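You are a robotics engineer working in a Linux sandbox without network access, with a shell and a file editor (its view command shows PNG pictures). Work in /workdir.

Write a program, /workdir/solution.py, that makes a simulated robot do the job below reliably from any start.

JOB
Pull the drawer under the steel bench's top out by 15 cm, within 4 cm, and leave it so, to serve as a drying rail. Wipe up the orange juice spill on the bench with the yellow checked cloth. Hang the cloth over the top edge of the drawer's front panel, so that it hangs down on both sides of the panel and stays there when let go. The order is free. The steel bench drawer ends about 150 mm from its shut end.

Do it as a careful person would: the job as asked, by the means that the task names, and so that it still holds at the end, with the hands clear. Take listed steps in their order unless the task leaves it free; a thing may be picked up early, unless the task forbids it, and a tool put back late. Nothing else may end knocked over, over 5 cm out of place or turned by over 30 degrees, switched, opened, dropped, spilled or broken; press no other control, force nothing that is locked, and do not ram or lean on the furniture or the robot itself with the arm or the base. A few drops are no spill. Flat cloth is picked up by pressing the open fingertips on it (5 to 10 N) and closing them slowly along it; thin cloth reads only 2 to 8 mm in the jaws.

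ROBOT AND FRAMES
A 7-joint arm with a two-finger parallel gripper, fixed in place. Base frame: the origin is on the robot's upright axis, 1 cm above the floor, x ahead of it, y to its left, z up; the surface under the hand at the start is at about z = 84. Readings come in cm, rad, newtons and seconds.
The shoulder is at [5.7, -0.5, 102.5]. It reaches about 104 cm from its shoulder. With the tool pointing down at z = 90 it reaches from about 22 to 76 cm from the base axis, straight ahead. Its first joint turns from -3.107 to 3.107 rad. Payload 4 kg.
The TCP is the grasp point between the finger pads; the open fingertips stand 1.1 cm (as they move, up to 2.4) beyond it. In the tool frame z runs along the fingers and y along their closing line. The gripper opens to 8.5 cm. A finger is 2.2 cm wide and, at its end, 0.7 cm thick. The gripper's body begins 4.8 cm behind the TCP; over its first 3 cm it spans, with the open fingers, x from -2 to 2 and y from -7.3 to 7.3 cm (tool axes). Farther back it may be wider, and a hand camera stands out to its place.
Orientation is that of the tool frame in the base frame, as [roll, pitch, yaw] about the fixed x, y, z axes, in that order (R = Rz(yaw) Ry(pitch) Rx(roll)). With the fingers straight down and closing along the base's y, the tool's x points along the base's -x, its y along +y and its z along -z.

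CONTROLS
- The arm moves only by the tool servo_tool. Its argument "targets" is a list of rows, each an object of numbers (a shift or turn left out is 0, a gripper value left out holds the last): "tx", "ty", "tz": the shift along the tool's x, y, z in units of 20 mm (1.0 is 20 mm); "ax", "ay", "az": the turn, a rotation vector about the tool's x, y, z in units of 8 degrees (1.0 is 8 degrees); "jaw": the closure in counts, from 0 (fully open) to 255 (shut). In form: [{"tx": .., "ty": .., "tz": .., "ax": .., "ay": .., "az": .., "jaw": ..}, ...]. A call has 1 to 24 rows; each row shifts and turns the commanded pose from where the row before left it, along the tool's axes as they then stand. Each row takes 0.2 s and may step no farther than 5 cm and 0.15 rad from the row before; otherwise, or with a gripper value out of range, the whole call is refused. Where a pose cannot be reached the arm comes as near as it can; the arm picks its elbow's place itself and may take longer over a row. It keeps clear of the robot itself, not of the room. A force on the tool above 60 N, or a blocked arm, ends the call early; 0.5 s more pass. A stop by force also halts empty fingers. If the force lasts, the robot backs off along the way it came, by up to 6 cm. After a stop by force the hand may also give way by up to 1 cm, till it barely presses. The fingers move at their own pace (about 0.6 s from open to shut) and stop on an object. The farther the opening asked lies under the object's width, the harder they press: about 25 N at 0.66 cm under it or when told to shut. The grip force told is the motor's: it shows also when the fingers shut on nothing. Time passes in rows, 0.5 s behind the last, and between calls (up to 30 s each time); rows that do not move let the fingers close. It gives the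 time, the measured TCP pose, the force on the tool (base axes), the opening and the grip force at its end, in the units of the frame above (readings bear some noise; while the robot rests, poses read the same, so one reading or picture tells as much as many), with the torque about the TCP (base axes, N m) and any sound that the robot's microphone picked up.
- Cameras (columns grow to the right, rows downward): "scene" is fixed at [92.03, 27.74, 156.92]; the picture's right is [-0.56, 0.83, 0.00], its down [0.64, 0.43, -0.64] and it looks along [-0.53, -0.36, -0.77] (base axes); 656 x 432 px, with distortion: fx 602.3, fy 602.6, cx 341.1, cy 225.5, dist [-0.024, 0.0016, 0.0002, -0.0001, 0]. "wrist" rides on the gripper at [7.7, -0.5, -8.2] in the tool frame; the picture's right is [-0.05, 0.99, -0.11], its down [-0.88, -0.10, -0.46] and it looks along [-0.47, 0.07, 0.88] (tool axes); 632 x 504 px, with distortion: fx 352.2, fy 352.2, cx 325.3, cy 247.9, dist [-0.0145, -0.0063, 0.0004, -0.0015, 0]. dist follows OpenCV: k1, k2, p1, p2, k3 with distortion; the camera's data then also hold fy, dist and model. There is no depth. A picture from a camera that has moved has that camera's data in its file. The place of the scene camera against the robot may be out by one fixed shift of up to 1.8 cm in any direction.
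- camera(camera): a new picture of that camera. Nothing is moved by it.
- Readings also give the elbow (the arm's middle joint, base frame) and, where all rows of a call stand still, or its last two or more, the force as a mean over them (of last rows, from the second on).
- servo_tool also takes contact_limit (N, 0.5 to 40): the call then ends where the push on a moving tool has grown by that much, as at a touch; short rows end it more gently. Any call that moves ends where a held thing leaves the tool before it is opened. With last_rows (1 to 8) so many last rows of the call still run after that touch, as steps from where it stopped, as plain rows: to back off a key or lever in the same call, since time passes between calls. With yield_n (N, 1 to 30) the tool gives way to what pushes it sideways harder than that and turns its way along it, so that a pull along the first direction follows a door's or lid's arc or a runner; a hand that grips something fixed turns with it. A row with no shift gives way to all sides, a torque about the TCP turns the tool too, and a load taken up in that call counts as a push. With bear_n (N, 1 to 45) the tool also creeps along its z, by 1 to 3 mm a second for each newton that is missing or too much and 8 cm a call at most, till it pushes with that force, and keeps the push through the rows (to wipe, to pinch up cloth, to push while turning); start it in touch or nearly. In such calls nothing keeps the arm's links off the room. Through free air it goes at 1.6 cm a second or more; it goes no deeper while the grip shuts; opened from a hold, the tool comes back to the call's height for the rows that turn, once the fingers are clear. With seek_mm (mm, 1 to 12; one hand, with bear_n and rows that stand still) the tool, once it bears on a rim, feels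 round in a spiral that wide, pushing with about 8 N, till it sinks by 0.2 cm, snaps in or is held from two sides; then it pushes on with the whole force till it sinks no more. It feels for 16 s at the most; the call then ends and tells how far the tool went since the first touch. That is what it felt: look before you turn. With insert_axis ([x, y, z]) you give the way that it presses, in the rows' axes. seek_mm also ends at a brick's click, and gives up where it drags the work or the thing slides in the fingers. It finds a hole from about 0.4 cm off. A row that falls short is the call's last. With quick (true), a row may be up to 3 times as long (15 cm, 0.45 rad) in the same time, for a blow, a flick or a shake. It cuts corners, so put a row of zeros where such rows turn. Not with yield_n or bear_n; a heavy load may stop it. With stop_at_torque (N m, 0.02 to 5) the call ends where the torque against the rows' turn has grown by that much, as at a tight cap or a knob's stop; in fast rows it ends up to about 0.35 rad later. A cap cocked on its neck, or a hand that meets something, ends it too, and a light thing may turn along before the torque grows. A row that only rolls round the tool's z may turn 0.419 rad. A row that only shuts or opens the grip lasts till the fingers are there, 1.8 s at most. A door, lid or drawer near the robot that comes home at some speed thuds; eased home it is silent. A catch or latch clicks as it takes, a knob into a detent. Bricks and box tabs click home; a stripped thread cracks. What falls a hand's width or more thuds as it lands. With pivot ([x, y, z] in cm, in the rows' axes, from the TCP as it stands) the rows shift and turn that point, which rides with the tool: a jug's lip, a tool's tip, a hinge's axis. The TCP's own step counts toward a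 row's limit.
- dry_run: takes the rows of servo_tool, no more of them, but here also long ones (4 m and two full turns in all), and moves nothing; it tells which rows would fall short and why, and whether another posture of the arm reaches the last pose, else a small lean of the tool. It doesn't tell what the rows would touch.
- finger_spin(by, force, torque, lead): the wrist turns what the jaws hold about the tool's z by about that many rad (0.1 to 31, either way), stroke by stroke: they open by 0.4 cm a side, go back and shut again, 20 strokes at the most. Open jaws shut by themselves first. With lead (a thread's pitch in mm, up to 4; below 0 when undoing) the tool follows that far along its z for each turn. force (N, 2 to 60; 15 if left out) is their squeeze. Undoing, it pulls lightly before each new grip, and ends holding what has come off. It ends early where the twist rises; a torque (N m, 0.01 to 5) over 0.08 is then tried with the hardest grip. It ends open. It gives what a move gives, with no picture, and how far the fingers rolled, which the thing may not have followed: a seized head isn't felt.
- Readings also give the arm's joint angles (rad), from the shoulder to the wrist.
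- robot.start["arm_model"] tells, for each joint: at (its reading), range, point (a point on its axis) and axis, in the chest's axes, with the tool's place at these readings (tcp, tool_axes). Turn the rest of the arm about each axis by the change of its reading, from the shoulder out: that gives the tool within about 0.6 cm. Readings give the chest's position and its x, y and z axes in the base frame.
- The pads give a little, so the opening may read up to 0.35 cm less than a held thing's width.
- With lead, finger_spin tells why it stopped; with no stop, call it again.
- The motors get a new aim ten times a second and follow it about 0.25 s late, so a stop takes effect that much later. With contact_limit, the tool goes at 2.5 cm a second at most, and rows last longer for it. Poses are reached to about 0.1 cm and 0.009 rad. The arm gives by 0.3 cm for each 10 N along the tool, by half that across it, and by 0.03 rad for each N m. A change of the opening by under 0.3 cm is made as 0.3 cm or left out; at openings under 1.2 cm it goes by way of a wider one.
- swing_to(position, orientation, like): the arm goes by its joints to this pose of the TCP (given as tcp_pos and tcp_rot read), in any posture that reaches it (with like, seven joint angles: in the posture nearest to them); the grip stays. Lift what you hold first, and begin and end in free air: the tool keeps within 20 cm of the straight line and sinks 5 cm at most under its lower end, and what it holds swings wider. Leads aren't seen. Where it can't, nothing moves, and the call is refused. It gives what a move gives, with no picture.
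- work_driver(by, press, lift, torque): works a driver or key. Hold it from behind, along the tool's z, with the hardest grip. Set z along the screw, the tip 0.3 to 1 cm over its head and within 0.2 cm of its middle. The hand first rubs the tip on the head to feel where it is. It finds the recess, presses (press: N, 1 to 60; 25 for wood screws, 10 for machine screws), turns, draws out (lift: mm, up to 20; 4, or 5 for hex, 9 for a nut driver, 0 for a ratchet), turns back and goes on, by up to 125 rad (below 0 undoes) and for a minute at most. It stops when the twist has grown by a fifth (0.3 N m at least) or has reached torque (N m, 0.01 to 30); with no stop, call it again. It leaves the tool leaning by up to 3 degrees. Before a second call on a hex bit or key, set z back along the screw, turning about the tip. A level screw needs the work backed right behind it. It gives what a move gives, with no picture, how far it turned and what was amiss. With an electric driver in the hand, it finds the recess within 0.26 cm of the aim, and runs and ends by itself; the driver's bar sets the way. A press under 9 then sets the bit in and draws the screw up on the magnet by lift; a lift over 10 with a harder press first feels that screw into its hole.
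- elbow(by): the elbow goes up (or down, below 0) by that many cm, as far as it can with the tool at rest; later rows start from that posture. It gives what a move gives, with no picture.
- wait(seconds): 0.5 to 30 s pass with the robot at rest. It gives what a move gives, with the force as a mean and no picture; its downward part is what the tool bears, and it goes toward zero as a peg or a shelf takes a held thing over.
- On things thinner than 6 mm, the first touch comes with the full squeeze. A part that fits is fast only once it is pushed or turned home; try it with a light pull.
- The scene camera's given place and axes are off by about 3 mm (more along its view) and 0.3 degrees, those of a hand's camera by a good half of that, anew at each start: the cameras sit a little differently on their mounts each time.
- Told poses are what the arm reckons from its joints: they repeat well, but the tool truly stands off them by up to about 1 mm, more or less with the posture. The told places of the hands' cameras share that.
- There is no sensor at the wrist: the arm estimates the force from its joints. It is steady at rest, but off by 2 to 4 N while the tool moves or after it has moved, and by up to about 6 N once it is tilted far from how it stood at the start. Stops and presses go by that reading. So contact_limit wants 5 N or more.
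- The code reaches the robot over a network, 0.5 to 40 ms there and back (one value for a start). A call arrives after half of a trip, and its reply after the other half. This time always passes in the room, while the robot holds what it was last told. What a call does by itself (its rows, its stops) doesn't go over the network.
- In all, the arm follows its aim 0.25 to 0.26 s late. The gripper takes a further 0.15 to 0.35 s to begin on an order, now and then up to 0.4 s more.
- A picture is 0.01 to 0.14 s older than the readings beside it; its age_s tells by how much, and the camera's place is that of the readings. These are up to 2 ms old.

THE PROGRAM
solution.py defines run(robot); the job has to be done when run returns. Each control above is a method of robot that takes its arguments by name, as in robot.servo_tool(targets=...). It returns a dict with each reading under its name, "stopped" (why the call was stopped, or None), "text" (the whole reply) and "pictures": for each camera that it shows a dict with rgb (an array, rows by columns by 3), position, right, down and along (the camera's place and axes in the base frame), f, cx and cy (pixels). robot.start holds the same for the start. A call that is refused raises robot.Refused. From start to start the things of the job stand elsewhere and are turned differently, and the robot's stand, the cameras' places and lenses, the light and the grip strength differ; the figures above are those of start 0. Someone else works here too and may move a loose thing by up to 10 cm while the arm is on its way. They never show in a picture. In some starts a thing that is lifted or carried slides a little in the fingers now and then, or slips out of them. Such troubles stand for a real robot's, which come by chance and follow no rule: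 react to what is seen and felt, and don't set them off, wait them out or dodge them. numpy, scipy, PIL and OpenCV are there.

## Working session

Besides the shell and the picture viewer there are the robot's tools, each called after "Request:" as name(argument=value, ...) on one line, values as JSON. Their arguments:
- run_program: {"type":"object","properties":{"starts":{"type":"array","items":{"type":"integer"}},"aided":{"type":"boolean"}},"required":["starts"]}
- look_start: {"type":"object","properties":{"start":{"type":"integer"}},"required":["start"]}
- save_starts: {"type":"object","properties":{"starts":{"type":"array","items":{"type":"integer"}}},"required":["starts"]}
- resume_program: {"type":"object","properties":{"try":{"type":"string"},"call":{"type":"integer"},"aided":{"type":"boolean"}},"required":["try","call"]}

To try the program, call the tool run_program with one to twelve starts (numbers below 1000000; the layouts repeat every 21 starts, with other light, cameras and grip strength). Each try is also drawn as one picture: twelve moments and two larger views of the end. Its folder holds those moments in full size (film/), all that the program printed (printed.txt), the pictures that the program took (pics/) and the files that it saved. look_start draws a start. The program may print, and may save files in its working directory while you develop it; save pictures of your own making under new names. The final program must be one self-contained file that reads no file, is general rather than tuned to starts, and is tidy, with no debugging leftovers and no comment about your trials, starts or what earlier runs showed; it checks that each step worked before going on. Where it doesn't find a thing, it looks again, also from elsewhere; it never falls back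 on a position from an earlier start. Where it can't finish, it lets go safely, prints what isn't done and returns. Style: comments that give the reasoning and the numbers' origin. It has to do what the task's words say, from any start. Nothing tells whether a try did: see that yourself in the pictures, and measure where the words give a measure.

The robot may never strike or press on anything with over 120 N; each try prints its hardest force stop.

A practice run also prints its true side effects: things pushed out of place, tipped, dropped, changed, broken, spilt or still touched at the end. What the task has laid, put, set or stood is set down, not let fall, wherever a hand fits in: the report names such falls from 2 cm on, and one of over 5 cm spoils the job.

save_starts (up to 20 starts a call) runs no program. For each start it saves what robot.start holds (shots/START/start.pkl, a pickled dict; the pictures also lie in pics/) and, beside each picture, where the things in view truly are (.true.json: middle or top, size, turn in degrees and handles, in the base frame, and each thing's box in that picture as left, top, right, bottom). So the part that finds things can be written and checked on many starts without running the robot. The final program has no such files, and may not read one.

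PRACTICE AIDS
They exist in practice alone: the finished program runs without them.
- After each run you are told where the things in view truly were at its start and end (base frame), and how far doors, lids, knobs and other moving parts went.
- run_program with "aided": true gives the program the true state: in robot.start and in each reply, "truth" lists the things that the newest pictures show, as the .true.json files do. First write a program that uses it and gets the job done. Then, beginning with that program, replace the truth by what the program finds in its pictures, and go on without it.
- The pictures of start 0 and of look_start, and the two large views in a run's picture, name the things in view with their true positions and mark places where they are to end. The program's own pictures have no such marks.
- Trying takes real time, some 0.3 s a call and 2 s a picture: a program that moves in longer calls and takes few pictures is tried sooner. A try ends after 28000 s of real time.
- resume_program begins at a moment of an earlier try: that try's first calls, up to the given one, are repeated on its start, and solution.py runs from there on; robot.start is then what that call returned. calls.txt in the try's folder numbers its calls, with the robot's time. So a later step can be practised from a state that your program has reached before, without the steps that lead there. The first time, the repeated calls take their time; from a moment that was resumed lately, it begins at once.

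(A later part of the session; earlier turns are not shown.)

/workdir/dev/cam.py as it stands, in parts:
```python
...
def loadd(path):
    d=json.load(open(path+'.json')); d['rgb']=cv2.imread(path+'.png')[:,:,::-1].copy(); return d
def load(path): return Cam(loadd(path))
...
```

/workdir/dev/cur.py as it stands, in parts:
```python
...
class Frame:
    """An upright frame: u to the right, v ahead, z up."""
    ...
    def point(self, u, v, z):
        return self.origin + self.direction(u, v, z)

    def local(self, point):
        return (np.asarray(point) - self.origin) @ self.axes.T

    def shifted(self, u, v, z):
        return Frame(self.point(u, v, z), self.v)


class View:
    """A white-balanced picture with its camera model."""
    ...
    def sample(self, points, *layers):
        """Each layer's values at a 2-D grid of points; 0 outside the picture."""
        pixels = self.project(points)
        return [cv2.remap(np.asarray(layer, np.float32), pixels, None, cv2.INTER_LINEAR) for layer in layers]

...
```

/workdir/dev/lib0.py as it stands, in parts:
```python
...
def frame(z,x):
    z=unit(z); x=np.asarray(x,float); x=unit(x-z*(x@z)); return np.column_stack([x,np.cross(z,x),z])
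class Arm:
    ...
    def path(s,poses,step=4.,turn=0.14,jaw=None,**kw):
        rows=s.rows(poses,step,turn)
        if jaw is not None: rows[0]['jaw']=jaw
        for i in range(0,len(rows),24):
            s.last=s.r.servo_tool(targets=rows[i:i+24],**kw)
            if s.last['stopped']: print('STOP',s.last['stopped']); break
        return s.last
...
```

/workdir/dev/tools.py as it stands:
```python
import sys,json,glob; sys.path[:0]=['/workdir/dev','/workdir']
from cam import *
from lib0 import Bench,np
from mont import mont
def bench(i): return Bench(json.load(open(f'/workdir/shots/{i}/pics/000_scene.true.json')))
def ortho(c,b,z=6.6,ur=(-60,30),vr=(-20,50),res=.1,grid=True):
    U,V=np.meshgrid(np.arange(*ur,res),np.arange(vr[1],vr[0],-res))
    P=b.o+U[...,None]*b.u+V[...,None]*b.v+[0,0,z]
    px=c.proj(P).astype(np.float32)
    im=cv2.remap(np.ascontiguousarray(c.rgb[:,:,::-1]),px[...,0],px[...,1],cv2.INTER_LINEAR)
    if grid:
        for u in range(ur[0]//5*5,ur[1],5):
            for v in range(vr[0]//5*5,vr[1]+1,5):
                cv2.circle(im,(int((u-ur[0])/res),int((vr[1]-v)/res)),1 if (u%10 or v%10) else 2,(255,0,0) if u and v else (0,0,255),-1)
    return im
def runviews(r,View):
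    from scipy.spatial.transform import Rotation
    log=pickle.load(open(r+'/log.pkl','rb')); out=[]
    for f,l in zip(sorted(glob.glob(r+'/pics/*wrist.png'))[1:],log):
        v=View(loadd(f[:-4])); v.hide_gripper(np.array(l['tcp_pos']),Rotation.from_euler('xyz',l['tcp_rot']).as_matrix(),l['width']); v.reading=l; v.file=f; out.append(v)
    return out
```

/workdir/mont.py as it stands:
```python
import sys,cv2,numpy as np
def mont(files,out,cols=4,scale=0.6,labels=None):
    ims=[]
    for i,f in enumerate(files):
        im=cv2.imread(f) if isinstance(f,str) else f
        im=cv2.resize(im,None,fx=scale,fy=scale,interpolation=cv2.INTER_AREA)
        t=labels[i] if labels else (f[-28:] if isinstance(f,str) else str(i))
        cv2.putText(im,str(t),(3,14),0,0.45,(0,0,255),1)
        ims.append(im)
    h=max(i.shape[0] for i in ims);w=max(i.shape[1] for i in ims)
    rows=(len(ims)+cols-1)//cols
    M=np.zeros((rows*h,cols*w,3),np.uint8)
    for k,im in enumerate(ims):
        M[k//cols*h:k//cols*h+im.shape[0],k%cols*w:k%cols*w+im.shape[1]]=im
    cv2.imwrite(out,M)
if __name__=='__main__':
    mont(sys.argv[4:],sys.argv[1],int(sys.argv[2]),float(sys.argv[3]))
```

Request:
run_program(starts=[43,44,47,49,51,53,55,56,58,59,60,61])

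```text
start 43: the program ran to its end; ended at 105 s after 58 calls; force stops 0; side effects: none; picture: runs/017_start43/film.png
truly, at the start (base frame, cm): steel bench drawer middle [56.1, -61.3, 71.4], slid to 0.0 (shut 0.0, open 60.5); cleaning cloth middle [49.5, -30.5, 85.8], its own corners [[32.8, -13.8, 85.3], [33.1, -46.2, 85.3], [65.4, -46.5, 85.8], [65.0, -14.3, 85.9]], 100% lying open; bread crumb middle [67.6, -20.5, 85.9], turned 49.0 degrees; bread crumb middle [67.4, -29.7, 85.9], turned 82.0 degrees; bread crumb middle [71.3, -24.7, 85.8], turned -11.0 degrees; bread crumb middle [72.3, -19.1, 85.9], turned 119.0 degrees; water bottle middle [78.0, -26.7, 96.2], turned -90.0 degrees; bread crumb middle [73.1, -30.7, 85.7], turned 62.0 degrees; pump bottle of dish soap middle [73.4, -38.0, 92.4], turned -81.0 degrees; used paper cup middle [57.1, -55.8, 88.5], turned -108.0 degrees; crumpled tissue middle [81.3, -20.1, 87.1]
truly, at the end (base frame, cm): steel bench drawer middle [40.6, -61.6, 71.4], slid to 15.47 (shut 0.0, open 60.5); cleaning cloth middle [19.8, -56.2, 77.5], its own corners [[24.2, -62.2, 69.1], [16.5, -61.5, 74.0], [15.9, -61.0, 71.1], [29.8, -59.3, 69.1]], 18% lying open; bread crumb middle [56.0, -37.6, 85.8], turned -38.0 degrees; used paper cup middle [57.6, -57.5, 88.5], turned -89.0 degrees; bread crumb middle [55.9, -35.8, 85.8], turned 82.0 degrees; bread crumb middle [52.6, -30.0, 85.8], turned -99.0 degrees; teaspoon middle [34.5, -47.4, 68.1], turned 1.0 degrees; teaspoon middle [34.5, -43.7, 68.1], turned 1.0 degrees; teaspoon middle [32.3, -50.6, 68.1], turned -4.0 degrees; teaspoon middle [34.7, -54.8, 68.1], turned 1.0 degrees; teaspoon middle [34.7, -58.5, 68.1], turned 1.0 degrees; fork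 middle [36.8, -63.6, 68.5], turned 1.0 degrees; used fork middle [61.5, -73.2, 86.6], turned -93.0 degrees; fork middle [36.9, -67.4, 68.5], turned 1.0 degrees
truly, parts that move: steel bench drawer slides from 0 (shut) to 605 (open) mm: 0 at the start, 0 to 154.7 on the way, 154.7 at the end; cleaning pail handle turns from 93 (shut) to -93 (open) degrees: 93 at the start, 93 to 93 on the way, 93 at the end; pump bottle of dish soap pump slides from 0 (shut) to 13 (open) mm: -0 at the start, -0 to -0 on the way, -0 at the end
fit 0.43 0.81 0.53 0.88 out 15.3
cloth [-30.66  14.31] 979 [-17.13  14.15] 33.8 0.04
[70 0.69] [73 0.69] [77 0.69] [80 0.69] [83 0.69] left 0.0
[86 0.69] [91 0.69] hangs [ 7.11 11.5   0.  ]
Done.

start 44: the program ran to its end; ended at 108 s after 59 calls; force stops 0; side effects: none; picture: runs/017_start44/film.png
truly, at the start (base frame, cm): steel bench drawer middle [84.9, 2.0, 69.9], slid to 0.0 (shut 0.0, open 60.5); cleaning cloth middle [57.2, 17.0, 84.4], its own corners [[33.7, 15.1, 83.9], [58.5, -5.6, 83.9], [79.7, 18.7, 84.4], [55.0, 39.3, 85.0]], 100% lying open; bread crumb middle [62.2, 41.7, 84.5], turned 126.0 degrees
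truly, at the end (base frame, cm): steel bench drawer middle [75.2, -9.8, 69.9], slid to 15.35 (shut 0.0, open 60.5); cleaning cloth middle [59.0, -22.5, 75.9], its own corners [[68.0, -24.6, 66.3], [60.5, -27.5, 72.3], [59.6, -27.4, 72.1], [67.4, -16.6, 66.5]], 22% lying open; bread crumb middle [61.9, 18.3, 84.4], turned 177.0 degrees; used paper cup middle [90.5, 9.0, 87.0], turned -75.0 degrees; teaspoon middle [60.4, -5.2, 66.7], turned 50.0 degrees; teaspoon middle [63.3, -7.6, 66.7], turned 50.0 degrees; teaspoon middle [57.6, -2.9, 66.7], turned 50.0 degrees; teaspoon middle [66.1, -9.9, 66.7], turned 50.0 degrees; teaspoon middle [69.0, -12.3, 66.7], turned 50.0 degrees; fork middle [74.3, -14.1, 67.1], turned 50.0 degrees; pump bottle of dish soap pump middle [84.4, 32.3, 99.9], slid to -0.0 (shut 0.0, open 1.3); fork middle [77.2, -16.5, 67.1], turned 50.0 degrees; pump bottle of dish soap middle [84.9, 31.5, 91.0], turned -61.0 degrees; fork middle [80.1, -18.9, 67.1], turned 50.0 degrees
truly, parts that move: steel bench drawer slides from 0 (shut) to 605 (open) mm: 0 at the start, 0 to 153.5 on the way, 153.5 at the end; cleaning pail handle turns from 93 (shut) to -93 (open) degrees: 93 at the start, 93 to 93 on the way, 93 at the end; pump bottle of dish soap pump slides from 0 (shut) to 13 (open) mm: -0 at the start, -0 to -0 on the way, -0 at the end
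fit 0.44 0.8 0.51 0.89 out 15.4
cloth [-30.59  14.55] 1000 [-17.09  14.2 ] 34.0 0.02
[71 0.68] [74 0.68] [80 0.68] [83 0.68] [85 0.68] left 0.0
[88 0.68] [94 0.6] hangs [ 7.14 17.8   0.  ]
Done.

start 47: the program ran to its end; ended at 113 s after 59 calls; force stops 0; side effects: none; picture: runs/017_start47/film.png
truly, at the start (base frame, cm): steel bench drawer middle [73.7, 49.5, 70.3], slid to 0.0 (shut 0.0, open 60.5); cleaning cloth middle [42.2, 47.1, 84.8], its own corners [[23.5, 32.8, 84.3], [55.5, 28.7, 84.3], [60.2, 60.7, 84.8], [28.3, 64.6, 85.8]], 100% lying open
truly, at the end (base frame, cm): steel bench drawer middle [71.9, 35.0, 70.3], slid to 14.63 (shut 0.0, open 60.5); cleaning cloth middle [62.4, 15.7, 76.9], its own corners [[66.2, 21.0, 66.7], [70.3, 11.4, 75.6], [71.2, 10.7, 75.4], [58.6, 23.2, 66.7]], 18% lying open; teaspoon middle [57.0, 30.9, 67.1], turned 83.0 degrees; used paper cup middle [67.5, 64.7, 87.4], turned -19.0 degrees; teaspoon middle [53.3, 31.3, 67.1], turned 83.0 degrees; teaspoon middle [60.7, 30.4, 67.1], turned 83.0 degrees; teaspoon middle [64.1, 27.2, 67.1], turned 82.0 degrees; teaspoon middle [68.0, 29.5, 67.1], turned 83.0 degrees; fork middle [73.4, 30.9, 67.5], turned 83.0 degrees; fork middle [77.2, 30.5, 67.5], turned 83.0 degrees
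truly, parts that move: steel bench drawer slides from 0 (shut) to 605 (open) mm: 0 at the start, 0 to 146.3 on the way, 146.3 at the end; cleaning pail handle turns from 93 (shut) to -93 (open) degrees: 93 at the start, 93 to 93 on the way, 93 at the end; pump bottle of dish soap pump slides from 0 (shut) to 13 (open) mm: -0 at the start, -0 to -0 on the way, -0 at the end
fit 0.45 0.88 0.53 0.89 out 14.6
cloth [-30.5   14.25] 1005 [-16.9   13.47] 34.4 0.03
[72 0.48] [76 0.48] [83 0.48] [86 0.48] [89 0.48] left 0.0
[92 0.48] [97 0.45] hangs [ 8.14 12.89  0.  ]
Done.

start 49: the program ran to its end; ended at 113 s after 59 calls; force stops 0; side effects: none; picture: runs/017_start49/film.png
truly, at the start (base frame, cm): steel bench drawer middle [82.7, -15.2, 71.7], slid to 0.0 (shut 0.0, open 60.5); cleaning cloth middle [58.0, 4.4, 86.2], its own corners [[34.5, 6.6, 85.6], [55.3, -18.2, 85.7], [80.4, 2.1, 86.2], [59.5, 26.5, 87.4]], 100% lying open
truly, at the end (base frame, cm): steel bench drawer middle [71.6, -24.6, 71.7], slid to 14.51 (shut 0.0, open 60.5); cleaning cloth middle [52.6, -33.7, 77.4], its own corners [[59.8, -37.2, 68.1], [55.3, -42.3, 76.5], [53.3, -41.2, 72.2], [60.1, -30.3, 68.4]], 20% lying open; bread crumb middle [65.2, 5.4, 86.2], turned 48.0 degrees; used paper cup middle [86.4, -7.2, 88.8], turned -63.0 degrees; bread crumb middle [60.1, 11.6, 86.2], turned -38.0 degrees; bread crumb middle [68.3, 13.4, 86.2], turned 127.0 degrees; teaspoon middle [57.9, -17.5, 68.5], turned 40.0 degrees; teaspoon middle [55.5, -14.7, 68.5], turned 40.0 degrees; teaspoon middle [60.3, -20.3, 68.5], turned 40.0 degrees; teaspoon middle [61.1, -24.3, 68.5], turned 41.0 degrees; teaspoon middle [65.1, -26.0, 68.5], turned 40.0 degrees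; bread crumb middle [75.7, 14.3, 86.1], turned 65.0 degrees; fork middle [70.0, -28.6, 68.9], turned 40.0 degrees; fork middle [72.5, -31.5, 68.9], turned 40.0 degrees; fork middle [74.9, -34.4, 68.9], turned 40.0 degrees
truly, parts that move: steel bench drawer slides from 0 (shut) to 605 (open) mm: 0 at the start, 0 to 145.1 on the way, 145.1 at the end; cleaning pail handle turns from 93 (shut) to -93 (open) degrees: 93 at the start, 93 to 93 on the way, 93 at the end
fit 0.46 0.03 0.5 0.89 out 14.2
cloth [-30.22  14.05] 978 [-16.9  15.2] 34.9 0.02
[76 0.79] [79 0.79] [85 0.79] [88 0.79] [91 0.79] left 0.0
[94 0.79] [99 0.76] hangs [10.02  9.12  0.  ]
Done.

start 51: the program ran to its end; ended at 112 s after 59 calls; force stops 0; side effects: none; picture: runs/017_start51/film.png
truly, at the start (base frame, cm): steel bench drawer middle [59.5, -49.9, 71.4], slid to 0.0 (shut 0.0, open 60.5); cleaning cloth middle [53.4, -19.0, 85.9], its own corners [[36.9, -2.1, 85.3], [36.7, -34.4, 85.4], [69.0, -35.2, 85.8], [69.1, -3.0, 86.0]], 100% lying open; bread crumb middle [71.6, -6.4, 85.9], turned 119.0 degrees; bread crumb middle [76.2, -9.6, 85.9], turned -37.0 degrees
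truly, at the end (base frame, cm): steel bench drawer middle [44.5, -49.9, 71.4], slid to 14.99 (shut 0.0, open 60.5); cleaning cloth middle [24.0, -45.1, 76.6], its own corners [[27.6, -47.4, 67.9], [21.0, -49.9, 67.6], [20.4, -52.3, 68.7], [29.3, -48.6, 67.8]], 17% lying open; bread crumb middle [53.7, -19.0, 85.9], turned 25.0 degrees; bread crumb middle [54.5, -18.9, 85.9], turned 83.0 degrees; bread crumb middle [58.1, -17.9, 85.8], turned -122.0 degrees; bread crumb middle [67.9, -21.7, 85.8], turned -123.0 degrees; teaspoon middle [38.7, -35.6, 68.2], turned 0.0 degrees; teaspoon middle [38.7, -31.9, 68.2], turned 0.0 degrees; teaspoon middle [38.7, -39.3, 68.2], turned 0.0 degrees; teaspoon middle [38.7, -43.0, 68.2], turned 0.0 degrees; teaspoon middle [38.7, -46.7, 68.2], turned 0.0 degrees; fork middle [40.7, -51.9, 68.5], turned 0.0 degrees; bread crumb middle [74.9, -23.1, 85.8], turned -8.0 degrees; fork middle [40.7, -55.7, 68.5], turned 0.0 degrees; fork middle [40.7, -59.5, 68.5], turned 0.0 degrees
truly, parts that move: steel bench drawer slides from 0 (shut) to 605 (open) mm: 0 at the start, 0 to 149.9 on the way, 149.9 at the end; cleaning pail handle turns from 93 (shut) to -93 (open) degrees: 93 at the start, 93 to 93 on the way, 93 at the end
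fit 0.44 0.86 0.52 0.87 out 15.1
cloth [-30.58  14.41] 1005 [-17.    13.66] 34.4 0.02
[74 0.84] [77 0.84] [83 0.81] [86 0.84] [89 0.84] left 0.0
[92 0.84] [97 0.81] hangs [11.44  5.78  0.  ]
Done.

start 53: the program ran to its end; ended at 113 s after 59 calls; force stops 0; side effects: none; picture: runs/017_start53/film.png
truly, at the start (base frame, cm): steel bench drawer middle [82.6, -13.0, 69.9], slid to 0.0 (shut 0.0, open 60.5); cleaning cloth middle [58.7, 7.5, 84.4], its own corners [[35.3, 10.7, 83.8], [55.1, -14.9, 83.8], [81.0, 4.4, 84.3], [61.2, 29.8, 84.6]], 100% lying open
truly, at the end (base frame, cm): steel bench drawer middle [70.7, -22.4, 69.9], slid to 15.14 (shut 0.0, open 60.5); cleaning cloth middle [51.0, -30.5, 76.6], its own corners [[59.1, -31.0, 66.4], [52.2, -36.9, 78.7], [52.3, -37.9, 78.1], [55.0, -20.7, 66.2]], 19% lying open; used paper cup middle [86.2, -4.2, 87.0], turned 6.0 degrees; teaspoon middle [58.6, -13.2, 66.7], turned 36.0 degrees; teaspoon middle [62.5, -15.1, 66.7], turned 27.0 degrees; teaspoon middle [55.0, -11.8, 66.7], turned 38.0 degrees; teaspoon middle [57.8, -21.1, 66.7], turned 25.0 degrees; teaspoon middle [64.2, -23.5, 66.7], turned 38.0 degrees; fork middle [68.9, -26.3, 67.0], turned 38.0 degrees; fork middle [71.3, -29.3, 67.0], turned 38.0 degrees; bread crumb middle [76.4, 21.5, 84.4], turned 79.0 degrees; fork middle [73.6, -32.3, 67.0], turned 38.0 degrees; used fork middle [99.5, -18.5, 85.1], turned -56.0 degrees
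truly, parts that move: steel bench drawer slides from 0 (shut) to 605 (open) mm: 0 at the start, 0 to 151.4 on the way, 151.4 at the end; cleaning pail handle turns from 93 (shut) to -93 (open) degrees: 93 at the start, 93 to 93 on the way, 93 at the end
fit 0.41 0.85 0.51 0.82 out 15.1
cloth [-30.18  14.74] 965 [-16.9   13.88] 33.5 0.04
[74 0.68] [77 0.68] [83 0.68] [86 0.68] [89 0.68] left 0.0
[92 0.68] [97 0.68] hangs [ 7.51 14.42  0.  ]
Done.

start 55: the program ran to its end; ended at 126 s after 64 calls; force stops 0; side effects: none; picture: runs/017_start55/film.png
truly, at the start (base frame, cm): steel bench drawer middle [87.3, -7.9, 70.2], slid to 0.0 (shut 0.0, open 60.5); cleaning cloth middle [61.2, 9.7, 84.7], its own corners [[37.6, 10.2, 84.1], [60.2, -12.9, 84.2], [83.7, 9.2, 84.7], [61.1, 32.2, 84.8]], 100% lying open
truly, at the end (base frame, cm): steel bench drawer middle [76.4, -18.7, 70.2], slid to 15.27 (shut 0.0, open 60.5); cleaning cloth middle [58.0, -29.3, 77.9], its own corners [[62.9, -27.9, 69.7], [60.7, -35.9, 80.1], [61.5, -37.7, 79.1], [59.1, -22.4, 68.5]], 18% lying open; bread crumb middle [73.8, 14.7, 84.6], turned 93.0 degrees; used paper cup middle [93.0, -0.5, 87.3], turned 10.0 degrees; teaspoon middle [62.2, -12.6, 67.0], turned 45.0 degrees; teaspoon middle [60.8, -8.8, 67.0], turned 44.0 degrees; teaspoon middle [64.8, -15.3, 67.0], turned 45.0 degrees; bread crumb middle [71.2, 22.2, 84.7], turned -5.0 degrees; teaspoon middle [67.4, -17.9, 67.0], turned 45.0 degrees; teaspoon middle [70.0, -20.5, 67.0], turned 45.0 degrees; fork middle [75.1, -22.8, 67.3], turned 45.0 degrees; bread crumb middle [77.5, 25.0, 84.6], turned 81.0 degrees; fork middle [77.8, -25.5, 67.3], turned 45.0 degrees; bread crumb middle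 [70.8, 29.8, 84.7], turned 90.0 degrees; fork middle [80.5, -28.2, 67.3], turned 45.0 degrees
truly, parts that move: steel bench drawer slides from 0 (shut) to 605 (open) mm: 0 at the start, 0 to 152.7 on the way, 152.7 at the end; cleaning pail handle turns from 93 (shut) to -93 (open) degrees: 93 at the start, 93 to 93 on the way, 93 at the end; pump bottle of dish soap pump slides from 0 (shut) to 13 (open) mm: -0 at the start, -0 to -0 on the way, -0 at the end
fit 0.42 0.81 0.5 0.89 out 15.4
cloth [-30.65  13.99] 1005 [-17.04  13.51] 34.3 0.02
[76 0.68] [79 0.68] [85 0.68] [88 0.68] [91 0.65] left 1.8
[95 0.65] [97 0.65] [100 0.65] [103 0.65] left 0.0
[106 0.65] [111 0.65] hangs [ 7.82 14.26  0.  ]
Done.

start 56: the program ran to its end; ended at 113 s after 59 calls; force stops 0; side effects: none; picture: runs/017_start56/film.png
truly, at the start (base frame, cm): steel bench drawer middle [86.7, -6.8, 70.7], slid to 0.0 (shut 0.0, open 60.5); cleaning cloth middle [60.5, 10.7, 85.1], its own corners [[36.9, 10.9, 84.6], [59.6, -12.0, 84.6], [83.0, 10.3, 85.1], [60.3, 33.0, 85.3]], 100% lying open
truly, at the end (base frame, cm): steel bench drawer middle [76.2, -17.3, 70.7], slid to 14.86 (shut 0.0, open 60.5); cleaning cloth middle [57.6, -27.3, 76.7], its own corners [[57.9, -23.4, 67.0], [59.1, -33.1, 75.9], [61.3, -35.7, 75.5], [65.2, -24.7, 67.0]], 20% lying open; used paper cup middle [83.4, 3.0, 87.8], turned -81.0 degrees; bread crumb middle [66.6, 11.9, 85.2], turned -160.0 degrees; bread crumb middle [65.5, 12.0, 85.2], turned 90.0 degrees; bread crumb middle [70.4, 12.4, 85.1], turned -11.0 degrees; teaspoon middle [62.0, -11.4, 67.4], turned 45.0 degrees; teaspoon middle [64.6, -14.0, 67.4], turned 45.0 degrees; teaspoon middle [59.3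, -8.8, 67.4], turned 45.0 degrees; teaspoon middle [67.2, -16.6, 67.4], turned 45.0 degrees; teaspoon middle [69.8, -19.2, 67.4], turned 45.0 degrees; fork middle [74.9, -21.5, 67.8], turned 45.0 degrees; fork middle [77.6, -24.1, 67.8], turned 45.0 degrees; fork middle [80.3, -26.8, 67.8], turned 45.0 degrees
truly, parts that move: steel bench drawer slides from 0 (shut) to 605 (open) mm: 0 at the start, 0 to 148.6 on the way, 148.6 at the end; cleaning pail handle turns from 93 (shut) to -93 (open) degrees: 93 at the start, 93 to 93 on the way, 93 at the end
fit 0.43 0.82 0.53 0.9 out 14.8
cloth [-30.25  14.52] 959 [-17.07  13.9 ] 32.7 0.02
[75 0.89] [78 0.84] [84 0.84] [88 0.84] [90 0.84] left 0.4
[93 0.84] [98 0.76] hangs [7.57 5.32 0.  ]
Done.

start 58: the program ran to its end; ended at 106 s after 59 calls; force stops 0; side effects: none; picture: runs/017_start58/film.png
truly, at the start (base frame, cm): steel bench drawer middle [63.1, -57.3, 70.3], slid to 0.0 (shut 0.0, open 60.5); cleaning cloth middle [54.1, -27.1, 84.8], its own corners [[36.2, -11.8, 84.3], [39.0, -44.0, 84.3], [71.2, -41.8, 84.8], [68.3, -9.8, 85.0]], 100% lying open
truly, at the end (base frame, cm): steel bench drawer middle [48.0, -58.7, 70.3], slid to 15.19 (shut 0.0, open 60.5); cleaning cloth middle [27.7, -55.3, 75.1], its own corners [[30.2, -53.7, 66.7], [24.3, -64.7, 69.8], [23.7, -65.2, 68.9], [35.5, -61.3, 66.9]], 23% lying open; bread crumb middle [56.2, -29.3, 84.8], turned 42.0 degrees; bread crumb middle [60.6, -30.4, 84.8], turned -60.0 degrees; used paper cup middle [72.9, -52.8, 87.4], turned -62.0 degrees; teaspoon middle [41.2, -48.8, 67.1], turned 5.0 degrees; teaspoon middle [40.5, -41.4, 67.1], turned 5.0 degrees; teaspoon middle [41.5, -52.4, 67.1],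 turned 5.0 degrees; teaspoon middle [41.9, -56.1, 67.1], turned 5.0 degrees; bread crumb middle [72.5, -26.6, 84.7], turned 20.0 degrees; fork middle [44.3, -61.1, 67.5], turned 5.0 degrees; fork middle [44.7, -64.9, 67.5], turned 5.0 degrees; bread crumb middle [71.9, -18.6, 84.8], turned 107.0 degrees; bread crumb middle [77.4, -24.4, 84.8], turned 105.0 degrees; fork middle [45.1, -68.7, 67.5], turned 5.0 degrees
truly, parts that move: steel bench drawer slides from 0 (shut) to 605 (open) mm: 0 at the start, 0 to 151.9 on the way, 151.9 at the end; cleaning pail handle turns from 93 (shut) to -93 (open) degrees: 93 at the start, 93 to 93 on the way, 93 at the end
fit 0.41 0.79 0.5 0.88 out 15.1
cloth [-30.44  13.94] 984 [-17.    13.57] 34.3 0.02
[68 0.6] [71 0.6] [78 0.52] [81 0.52] [83 0.52] left 0.0
[86 0.52] [91 0.52] hangs [14.75  9.73  0.  ]
Done.

start 59: the program ran to its end; ended at 118 s after 67 calls; force stops 0; side effects: none; picture: runs/017_start59/film.png
truly, at the start (base frame, cm): steel bench drawer middle [66.9, 44.5, 70.8], slid to 0.0 (shut 0.0, open 60.5); cleaning cloth middle [36.1, 37.8, 85.3], its own corners [[19.4, 21.1, 84.8], [51.8, 21.4, 84.8], [52.1, 53.7, 85.3], [19.9, 53.4, 85.3]], 100% lying open
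truly, at the end (base frame, cm): steel bench drawer middle [67.2, 29.8, 70.8], slid to 14.62 (shut 0.0, open 60.5); cleaning cloth middle [62.7, 8.9, 79.2], its own corners [[60.4, 13.3, 72.6], [70.1, 6.4, 76.9], [70.4, 6.0, 77.9], [60.8, 18.3, 70.6]], 16% lying open; used paper cup middle [58.6, 52.4, 87.9], turned -23.0 degrees; teaspoon middle [52.7, 25.5, 67.6], turned 84.0 degrees; teaspoon middle [56.7, 23.8, 67.6], turned 91.0 degrees; teaspoon middle [49.3, 23.7, 67.6], turned 91.0 degrees; teaspoon middle [60.4, 23.9, 67.6], turned 91.0 degrees; teaspoon middle [64.1, 23.9, 67.6], turned 91.0 degrees; fork middle [69.2, 26.0, 68.0], turned 91.0 degrees; pump bottle of dish soap pump middle [43.6, 65.6, 100.8], slid to -0.0 (shut 0.0, open 1.3); used fork middle [78.8, 51.6, 86.1], turned -3.0 degrees; fork middle [73.0, 26.1, 68.0], turned 91.0 degrees; pump bottle of dish soap middle [44.2, 64.9, 91.8], turned -48.0 degrees; fork middle [76.8, 26.1, 68.0], turned 91.0 degrees
truly, parts that move: steel bench drawer slides from 0 (shut) to 605 (open) mm: 0 at the start, 0 to 146.2 on the way, 146.2 at the end; cleaning pail handle turns from 93 (shut) to -93 (open) degrees: 93 at the start, 93 to 93 on the way, 93 at the end; pump bottle of dish soap pump slides from 0 (shut) to 13 (open) mm: -0 at the start, -0 to -0 on the way, -0 at the end
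fit 0.43 0.8 0.51 0.89 out 14.6
cloth [-30.33  13.84] 965 [-17.23  13.47] 34.4 0.03
[81 0.64] [84 0.64] [90 0.64] [94 0.64] [96 0.64] left 0.0
[99 0.64] [104 0.48] hangs [ 5.43 11.49  0.  ]
Done.

start 60: the program ran to its end; ended at 104 s after 59 calls; force stops 0; side effects: none; picture: runs/017_start60/film.png
truly, at the start (base frame, cm): steel bench drawer middle [63.5, -55.9, 70.7], slid to 0.0 (shut 0.0, open 60.5); cleaning cloth middle [53.8, -25.9, 85.2], its own corners [[35.5, -11.0, 84.7], [39.1, -43.2, 84.7], [71.2, -40.2, 85.2], [67.5, -8.2, 85.4]], 100% lying open; bread crumb middle [71.6, -23.6, 85.1], turned 51.0 degrees; bread crumb middle [72.0, -17.3, 85.2], turned 4.0 degrees; pump bottle of dish soap pump middle [79.8, -31.8, 100.7], slid to -0.0 (shut 0.0, open 1.3); lid middle [81.2, -19.4, 105.9], turned -61.0 degrees; bread crumb middle [72.6, -10.9, 85.2], turned 80.0 degrees; water bottle middle [81.2, -19.4, 95.5], turned -61.0 degrees; bread crumb middle [76.5, -15.2, 85.2], turned 52.0 degrees; used paper cup middle [65.5, -49.4, 87.8], turned -130.0 degrees; pump bottle of dish soap middle [79.8, -32.8, 91.7], turned -92.0 degrees; crumpled tissue middle [84.4, -12.4, 86.5]
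truly, at the end (base frame, cm): steel bench drawer middle [48.7, -57.7, 70.7], slid to 14.91 (shut 0.0, open 60.5); cleaning cloth middle [28.0, -54.3, 77.3], its own corners [[35.6, -56.6, 67.0], [25.0, -58.9, 77.2], [24.0, -65.9, 77.4], [36.9, -47.2, 68.1]], 22% lying open; used paper cup middle [71.9, -47.5, 87.8], turned -151.0 degrees; teaspoon middle [41.2, -44.1, 67.5], turned 7.0 degrees; teaspoon middle [40.8, -40.5, 67.5], turned 7.0 degrees; pump bottle of dish soap pump middle [79.8, -31.8, 100.7], slid to -0.0 (shut 0.0, open 1.3); teaspoon middle [41.6, -47.8, 67.5], turned 7.0 degrees; teaspoon middle [42.1, -51.5, 67.5], turned 7.0 degrees; teaspoon middle [42.5, -55.2, 67.5], turned 7.0 degrees; pump bottle of dish soap middle [79.8, -32.8, 91.7], turned -92.0 degrees; fork middle [45.1, -60.1, 67.9], turned 7.0 degrees; fork middle [45.5, -63.9, 67.9], turned 7.0 degrees; used fork middle [71.9, -67.0, 86.0], turned -87.0 degrees; lid middle [81.2, -19.4, 105.9], turned -61.0 degrees
truly, parts that move: steel bench drawer slides from 0 (shut) to 605 (open) mm: 0 at the start, 0 to 149.1 on the way, 149.1 at the end; pump bottle of dish soap pump slides from 0 (shut) to 13 (open) mm: -0 at the start, -0 to -0 on the way, -0 at the end; cleaning pail handle turns from 93 (shut) to -93 (open) degrees: 93 at the start, 93 to 93 on the way, 93 at the end
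fit 0.45 0.82 0.54 0.89 out 14.8
cloth [-30.47  14.59] 1009 [-16.79  13.91] 34.3 0.02
[68 0.54] [71 0.54] [78 0.54] [80 0.54] [83 0.54] left 0.0
[86 0.54] [91 0.51] hangs [ 9.46 16.52  0.  ]
Done.

start 61: the program ran to its end; ended at 110 s after 59 calls; force stops 0; side effects: none; picture: runs/017_start61/film.png
truly, at the start (base frame, cm): steel bench drawer middle [70.6, 49.2, 71.6], slid to 0.0 (shut 0.0, open 60.5); cleaning cloth middle [39.3, 45.2, 86.1], its own corners [[21.3, 30.0, 85.5], [53.6, 27.5, 85.6], [56.6, 59.7, 86.1], [24.5, 62.1, 86.3]], 100% lying open; bread crumb middle [37.7, 64.3, 86.1], turned 34.0 degrees; bread crumb middle [31.7, 62.8, 86.1], turned 111.0 degrees; used paper cup middle [67.2, 58.6, 88.7], turned -45.0 degrees; bread crumb middle [27.4, 64.4, 86.1], turned 140.0 degrees; bread crumb middle [33.9, 68.5, 86.1], turned -175.0 degrees
truly, at the end (base frame, cm): steel bench drawer middle [69.5, 33.9, 71.6], slid to 15.34 (shut 0.0, open 60.5); cleaning cloth middle [63.4, 14.4, 78.9], its own corners [[67.2, 22.1, 67.9], [70.2, 12.8, 81.8], [71.2, 11.2, 81.8], [60.8, 20.4, 68.2]], 21% lying open; bread crumb middle [42.3, 47.9, 86.0], turned 82.0 degrees; bread crumb middle [42.3, 59.6, 86.1], turned 115.0 degrees; teaspoon middle [54.9, 29.0, 68.4], turned 86.0 degrees; teaspoon middle [58.6, 28.8, 68.4], turned 86.0 degrees; teaspoon middle [51.4, 30.0, 68.4], turned 95.0 degrees; teaspoon middle [62.3, 28.5, 68.4], turned 86.0 degrees; teaspoon middle [66.0, 28.3, 68.4], turned 86.0 degrees; fork middle [71.3, 29.9, 68.7], turned 86.0 degrees; bread crumb middle [37.7, 64.3, 86.1], turned 34.0 degrees; fork middle [75.1, 29.7, 68.7], turned 86.0 degrees; bread crumb middle [31.7, 62.8, 86.1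], turned 111.0 degrees; fork middle [78.9, 29.4, 68.7], turned 86.0 degrees
truly, parts that move: steel bench drawer slides from 0 (shut) to 605 (open) mm: 0 at the start, 0 to 153.4 on the way, 153.4 at the end; cleaning pail handle turns from 93 (shut) to -93 (open) degrees: 93 at the start, 93 to 93 on the way, 93 at the end
fit 0.42 0.79 0.5 0.87 out 15.2
cloth [-30.62  14.21] 975 [-17.24  14.14] 33.8 0.03
[72 0.71] [75 0.71] [82 0.71] [84 0.71] [87 0.71] left 0.4
[90 0.71] [95 0.68] hangs [ 7.24 15.37  0.  ]
Done.
```

```bash
cd /workdir; cat > dev/ends.py <<'E'
import sys; sys.path.insert(0,'dev')
from tools import *
from cur import *
ims=[];L=[]
for r in sorted(glob.glob(f'runs/{sys.argv[1]}_*')):
    try: T=Frame(*pickle.load(open(r+'/frame.pkl','rb')))
    except Exception:
        b=bench(int(r.split('start')[1])%21); T=Frame(b.o,b.v).shifted(0,2.5,6.6)
    F=sorted(glob.glob(r+'/pics/*wrist.png')); V=[View(loadd(f[:-4])) for f in F[-9:]]
    def near(p): return min(V[::-1],key=lambda w:round(np.linalg.norm(T.local(w.position)-p)/3))
    def o(w,g): return (np.dstack(w.sample(g,*w.rgb.transpose(2,0,1)[::-1])).clip(0,1)*255).astype(np.uint8)
    u=np.arange(-21,12,.16)[None]
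    ims.append(np.hstack([o(near((-3,-47,4)),T.point(u,-17.5,np.arange(4,-26,-.16)[:,None])),o(near((-12,8,30)),T.point(u,np.arange(5,-25,-.16)[:,None],-5)),o(near((-7,-6,49)),T.point(u+4,np.arange(30,0,-.16)[:,None],0))])); L.append(r[9:])
mont(ims,'m1.png',3,1,L)
E
python3 dev/ends.py 017; python3 mont.py m2.png 4 0.5 $(ls runs/017_start60/film/*.png | sed -n 2,9p)
```

```text
(no output)
```

View /workdir/m1.png

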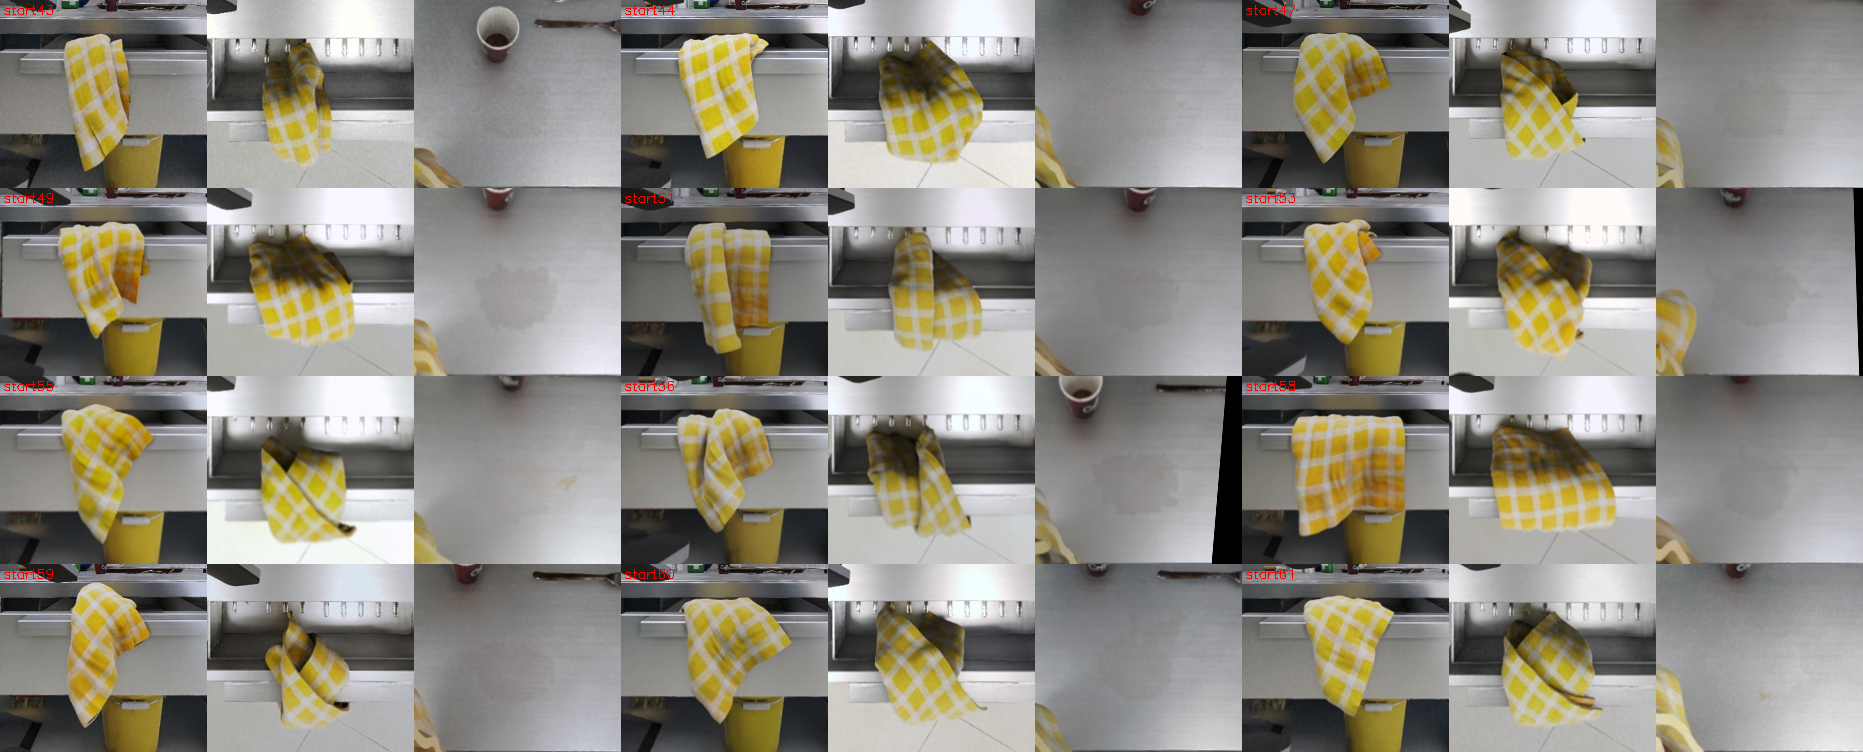

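View /workdir/m2.png

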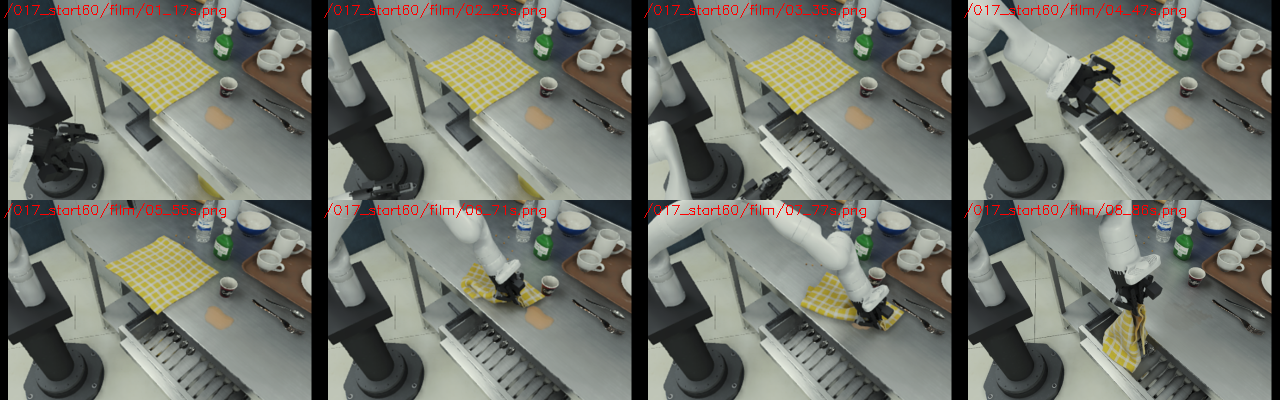

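```bash
cd /workdir && cat > dev/spoons.py <<'E'
import sys; sys.path.insert(0,'dev')
from tools import *
from cur import *
ims=[];L=[]
for r in sys.argv[1:]:
    b=bench(int(r.split('start')[1])%21); T=Frame(b.o,b.v).shifted(0,2.5,6.6)
    F=sorted(glob.glob(r+'/pics/*wrist.png')); V=[View(loadd(f[:-4])) for f in F]
    def near(p): return min(V[::-1],key=lambda w:round(np.linalg.norm(T.local(w.position)-p)/3))
    def o(w,g): return (np.dstack(w.sample(g,*w.rgb.transpose(2,0,1)[::-1])).clip(0,1)*255).astype(np.uint8)
    g=T.point(np.arange(-24,8,.12)[None],np.arange(8,-14,-.12)[:,None],-17.5)
    ims.append(o(near((-14,-8,33)),g)); L.append(r[5:])
mont(ims,'m1.png',6,1,L)
E
python3 dev/spoons.py runs/017_start{53,55,59,61} runs/014_start{27,24}
```

```text
(no output)
```

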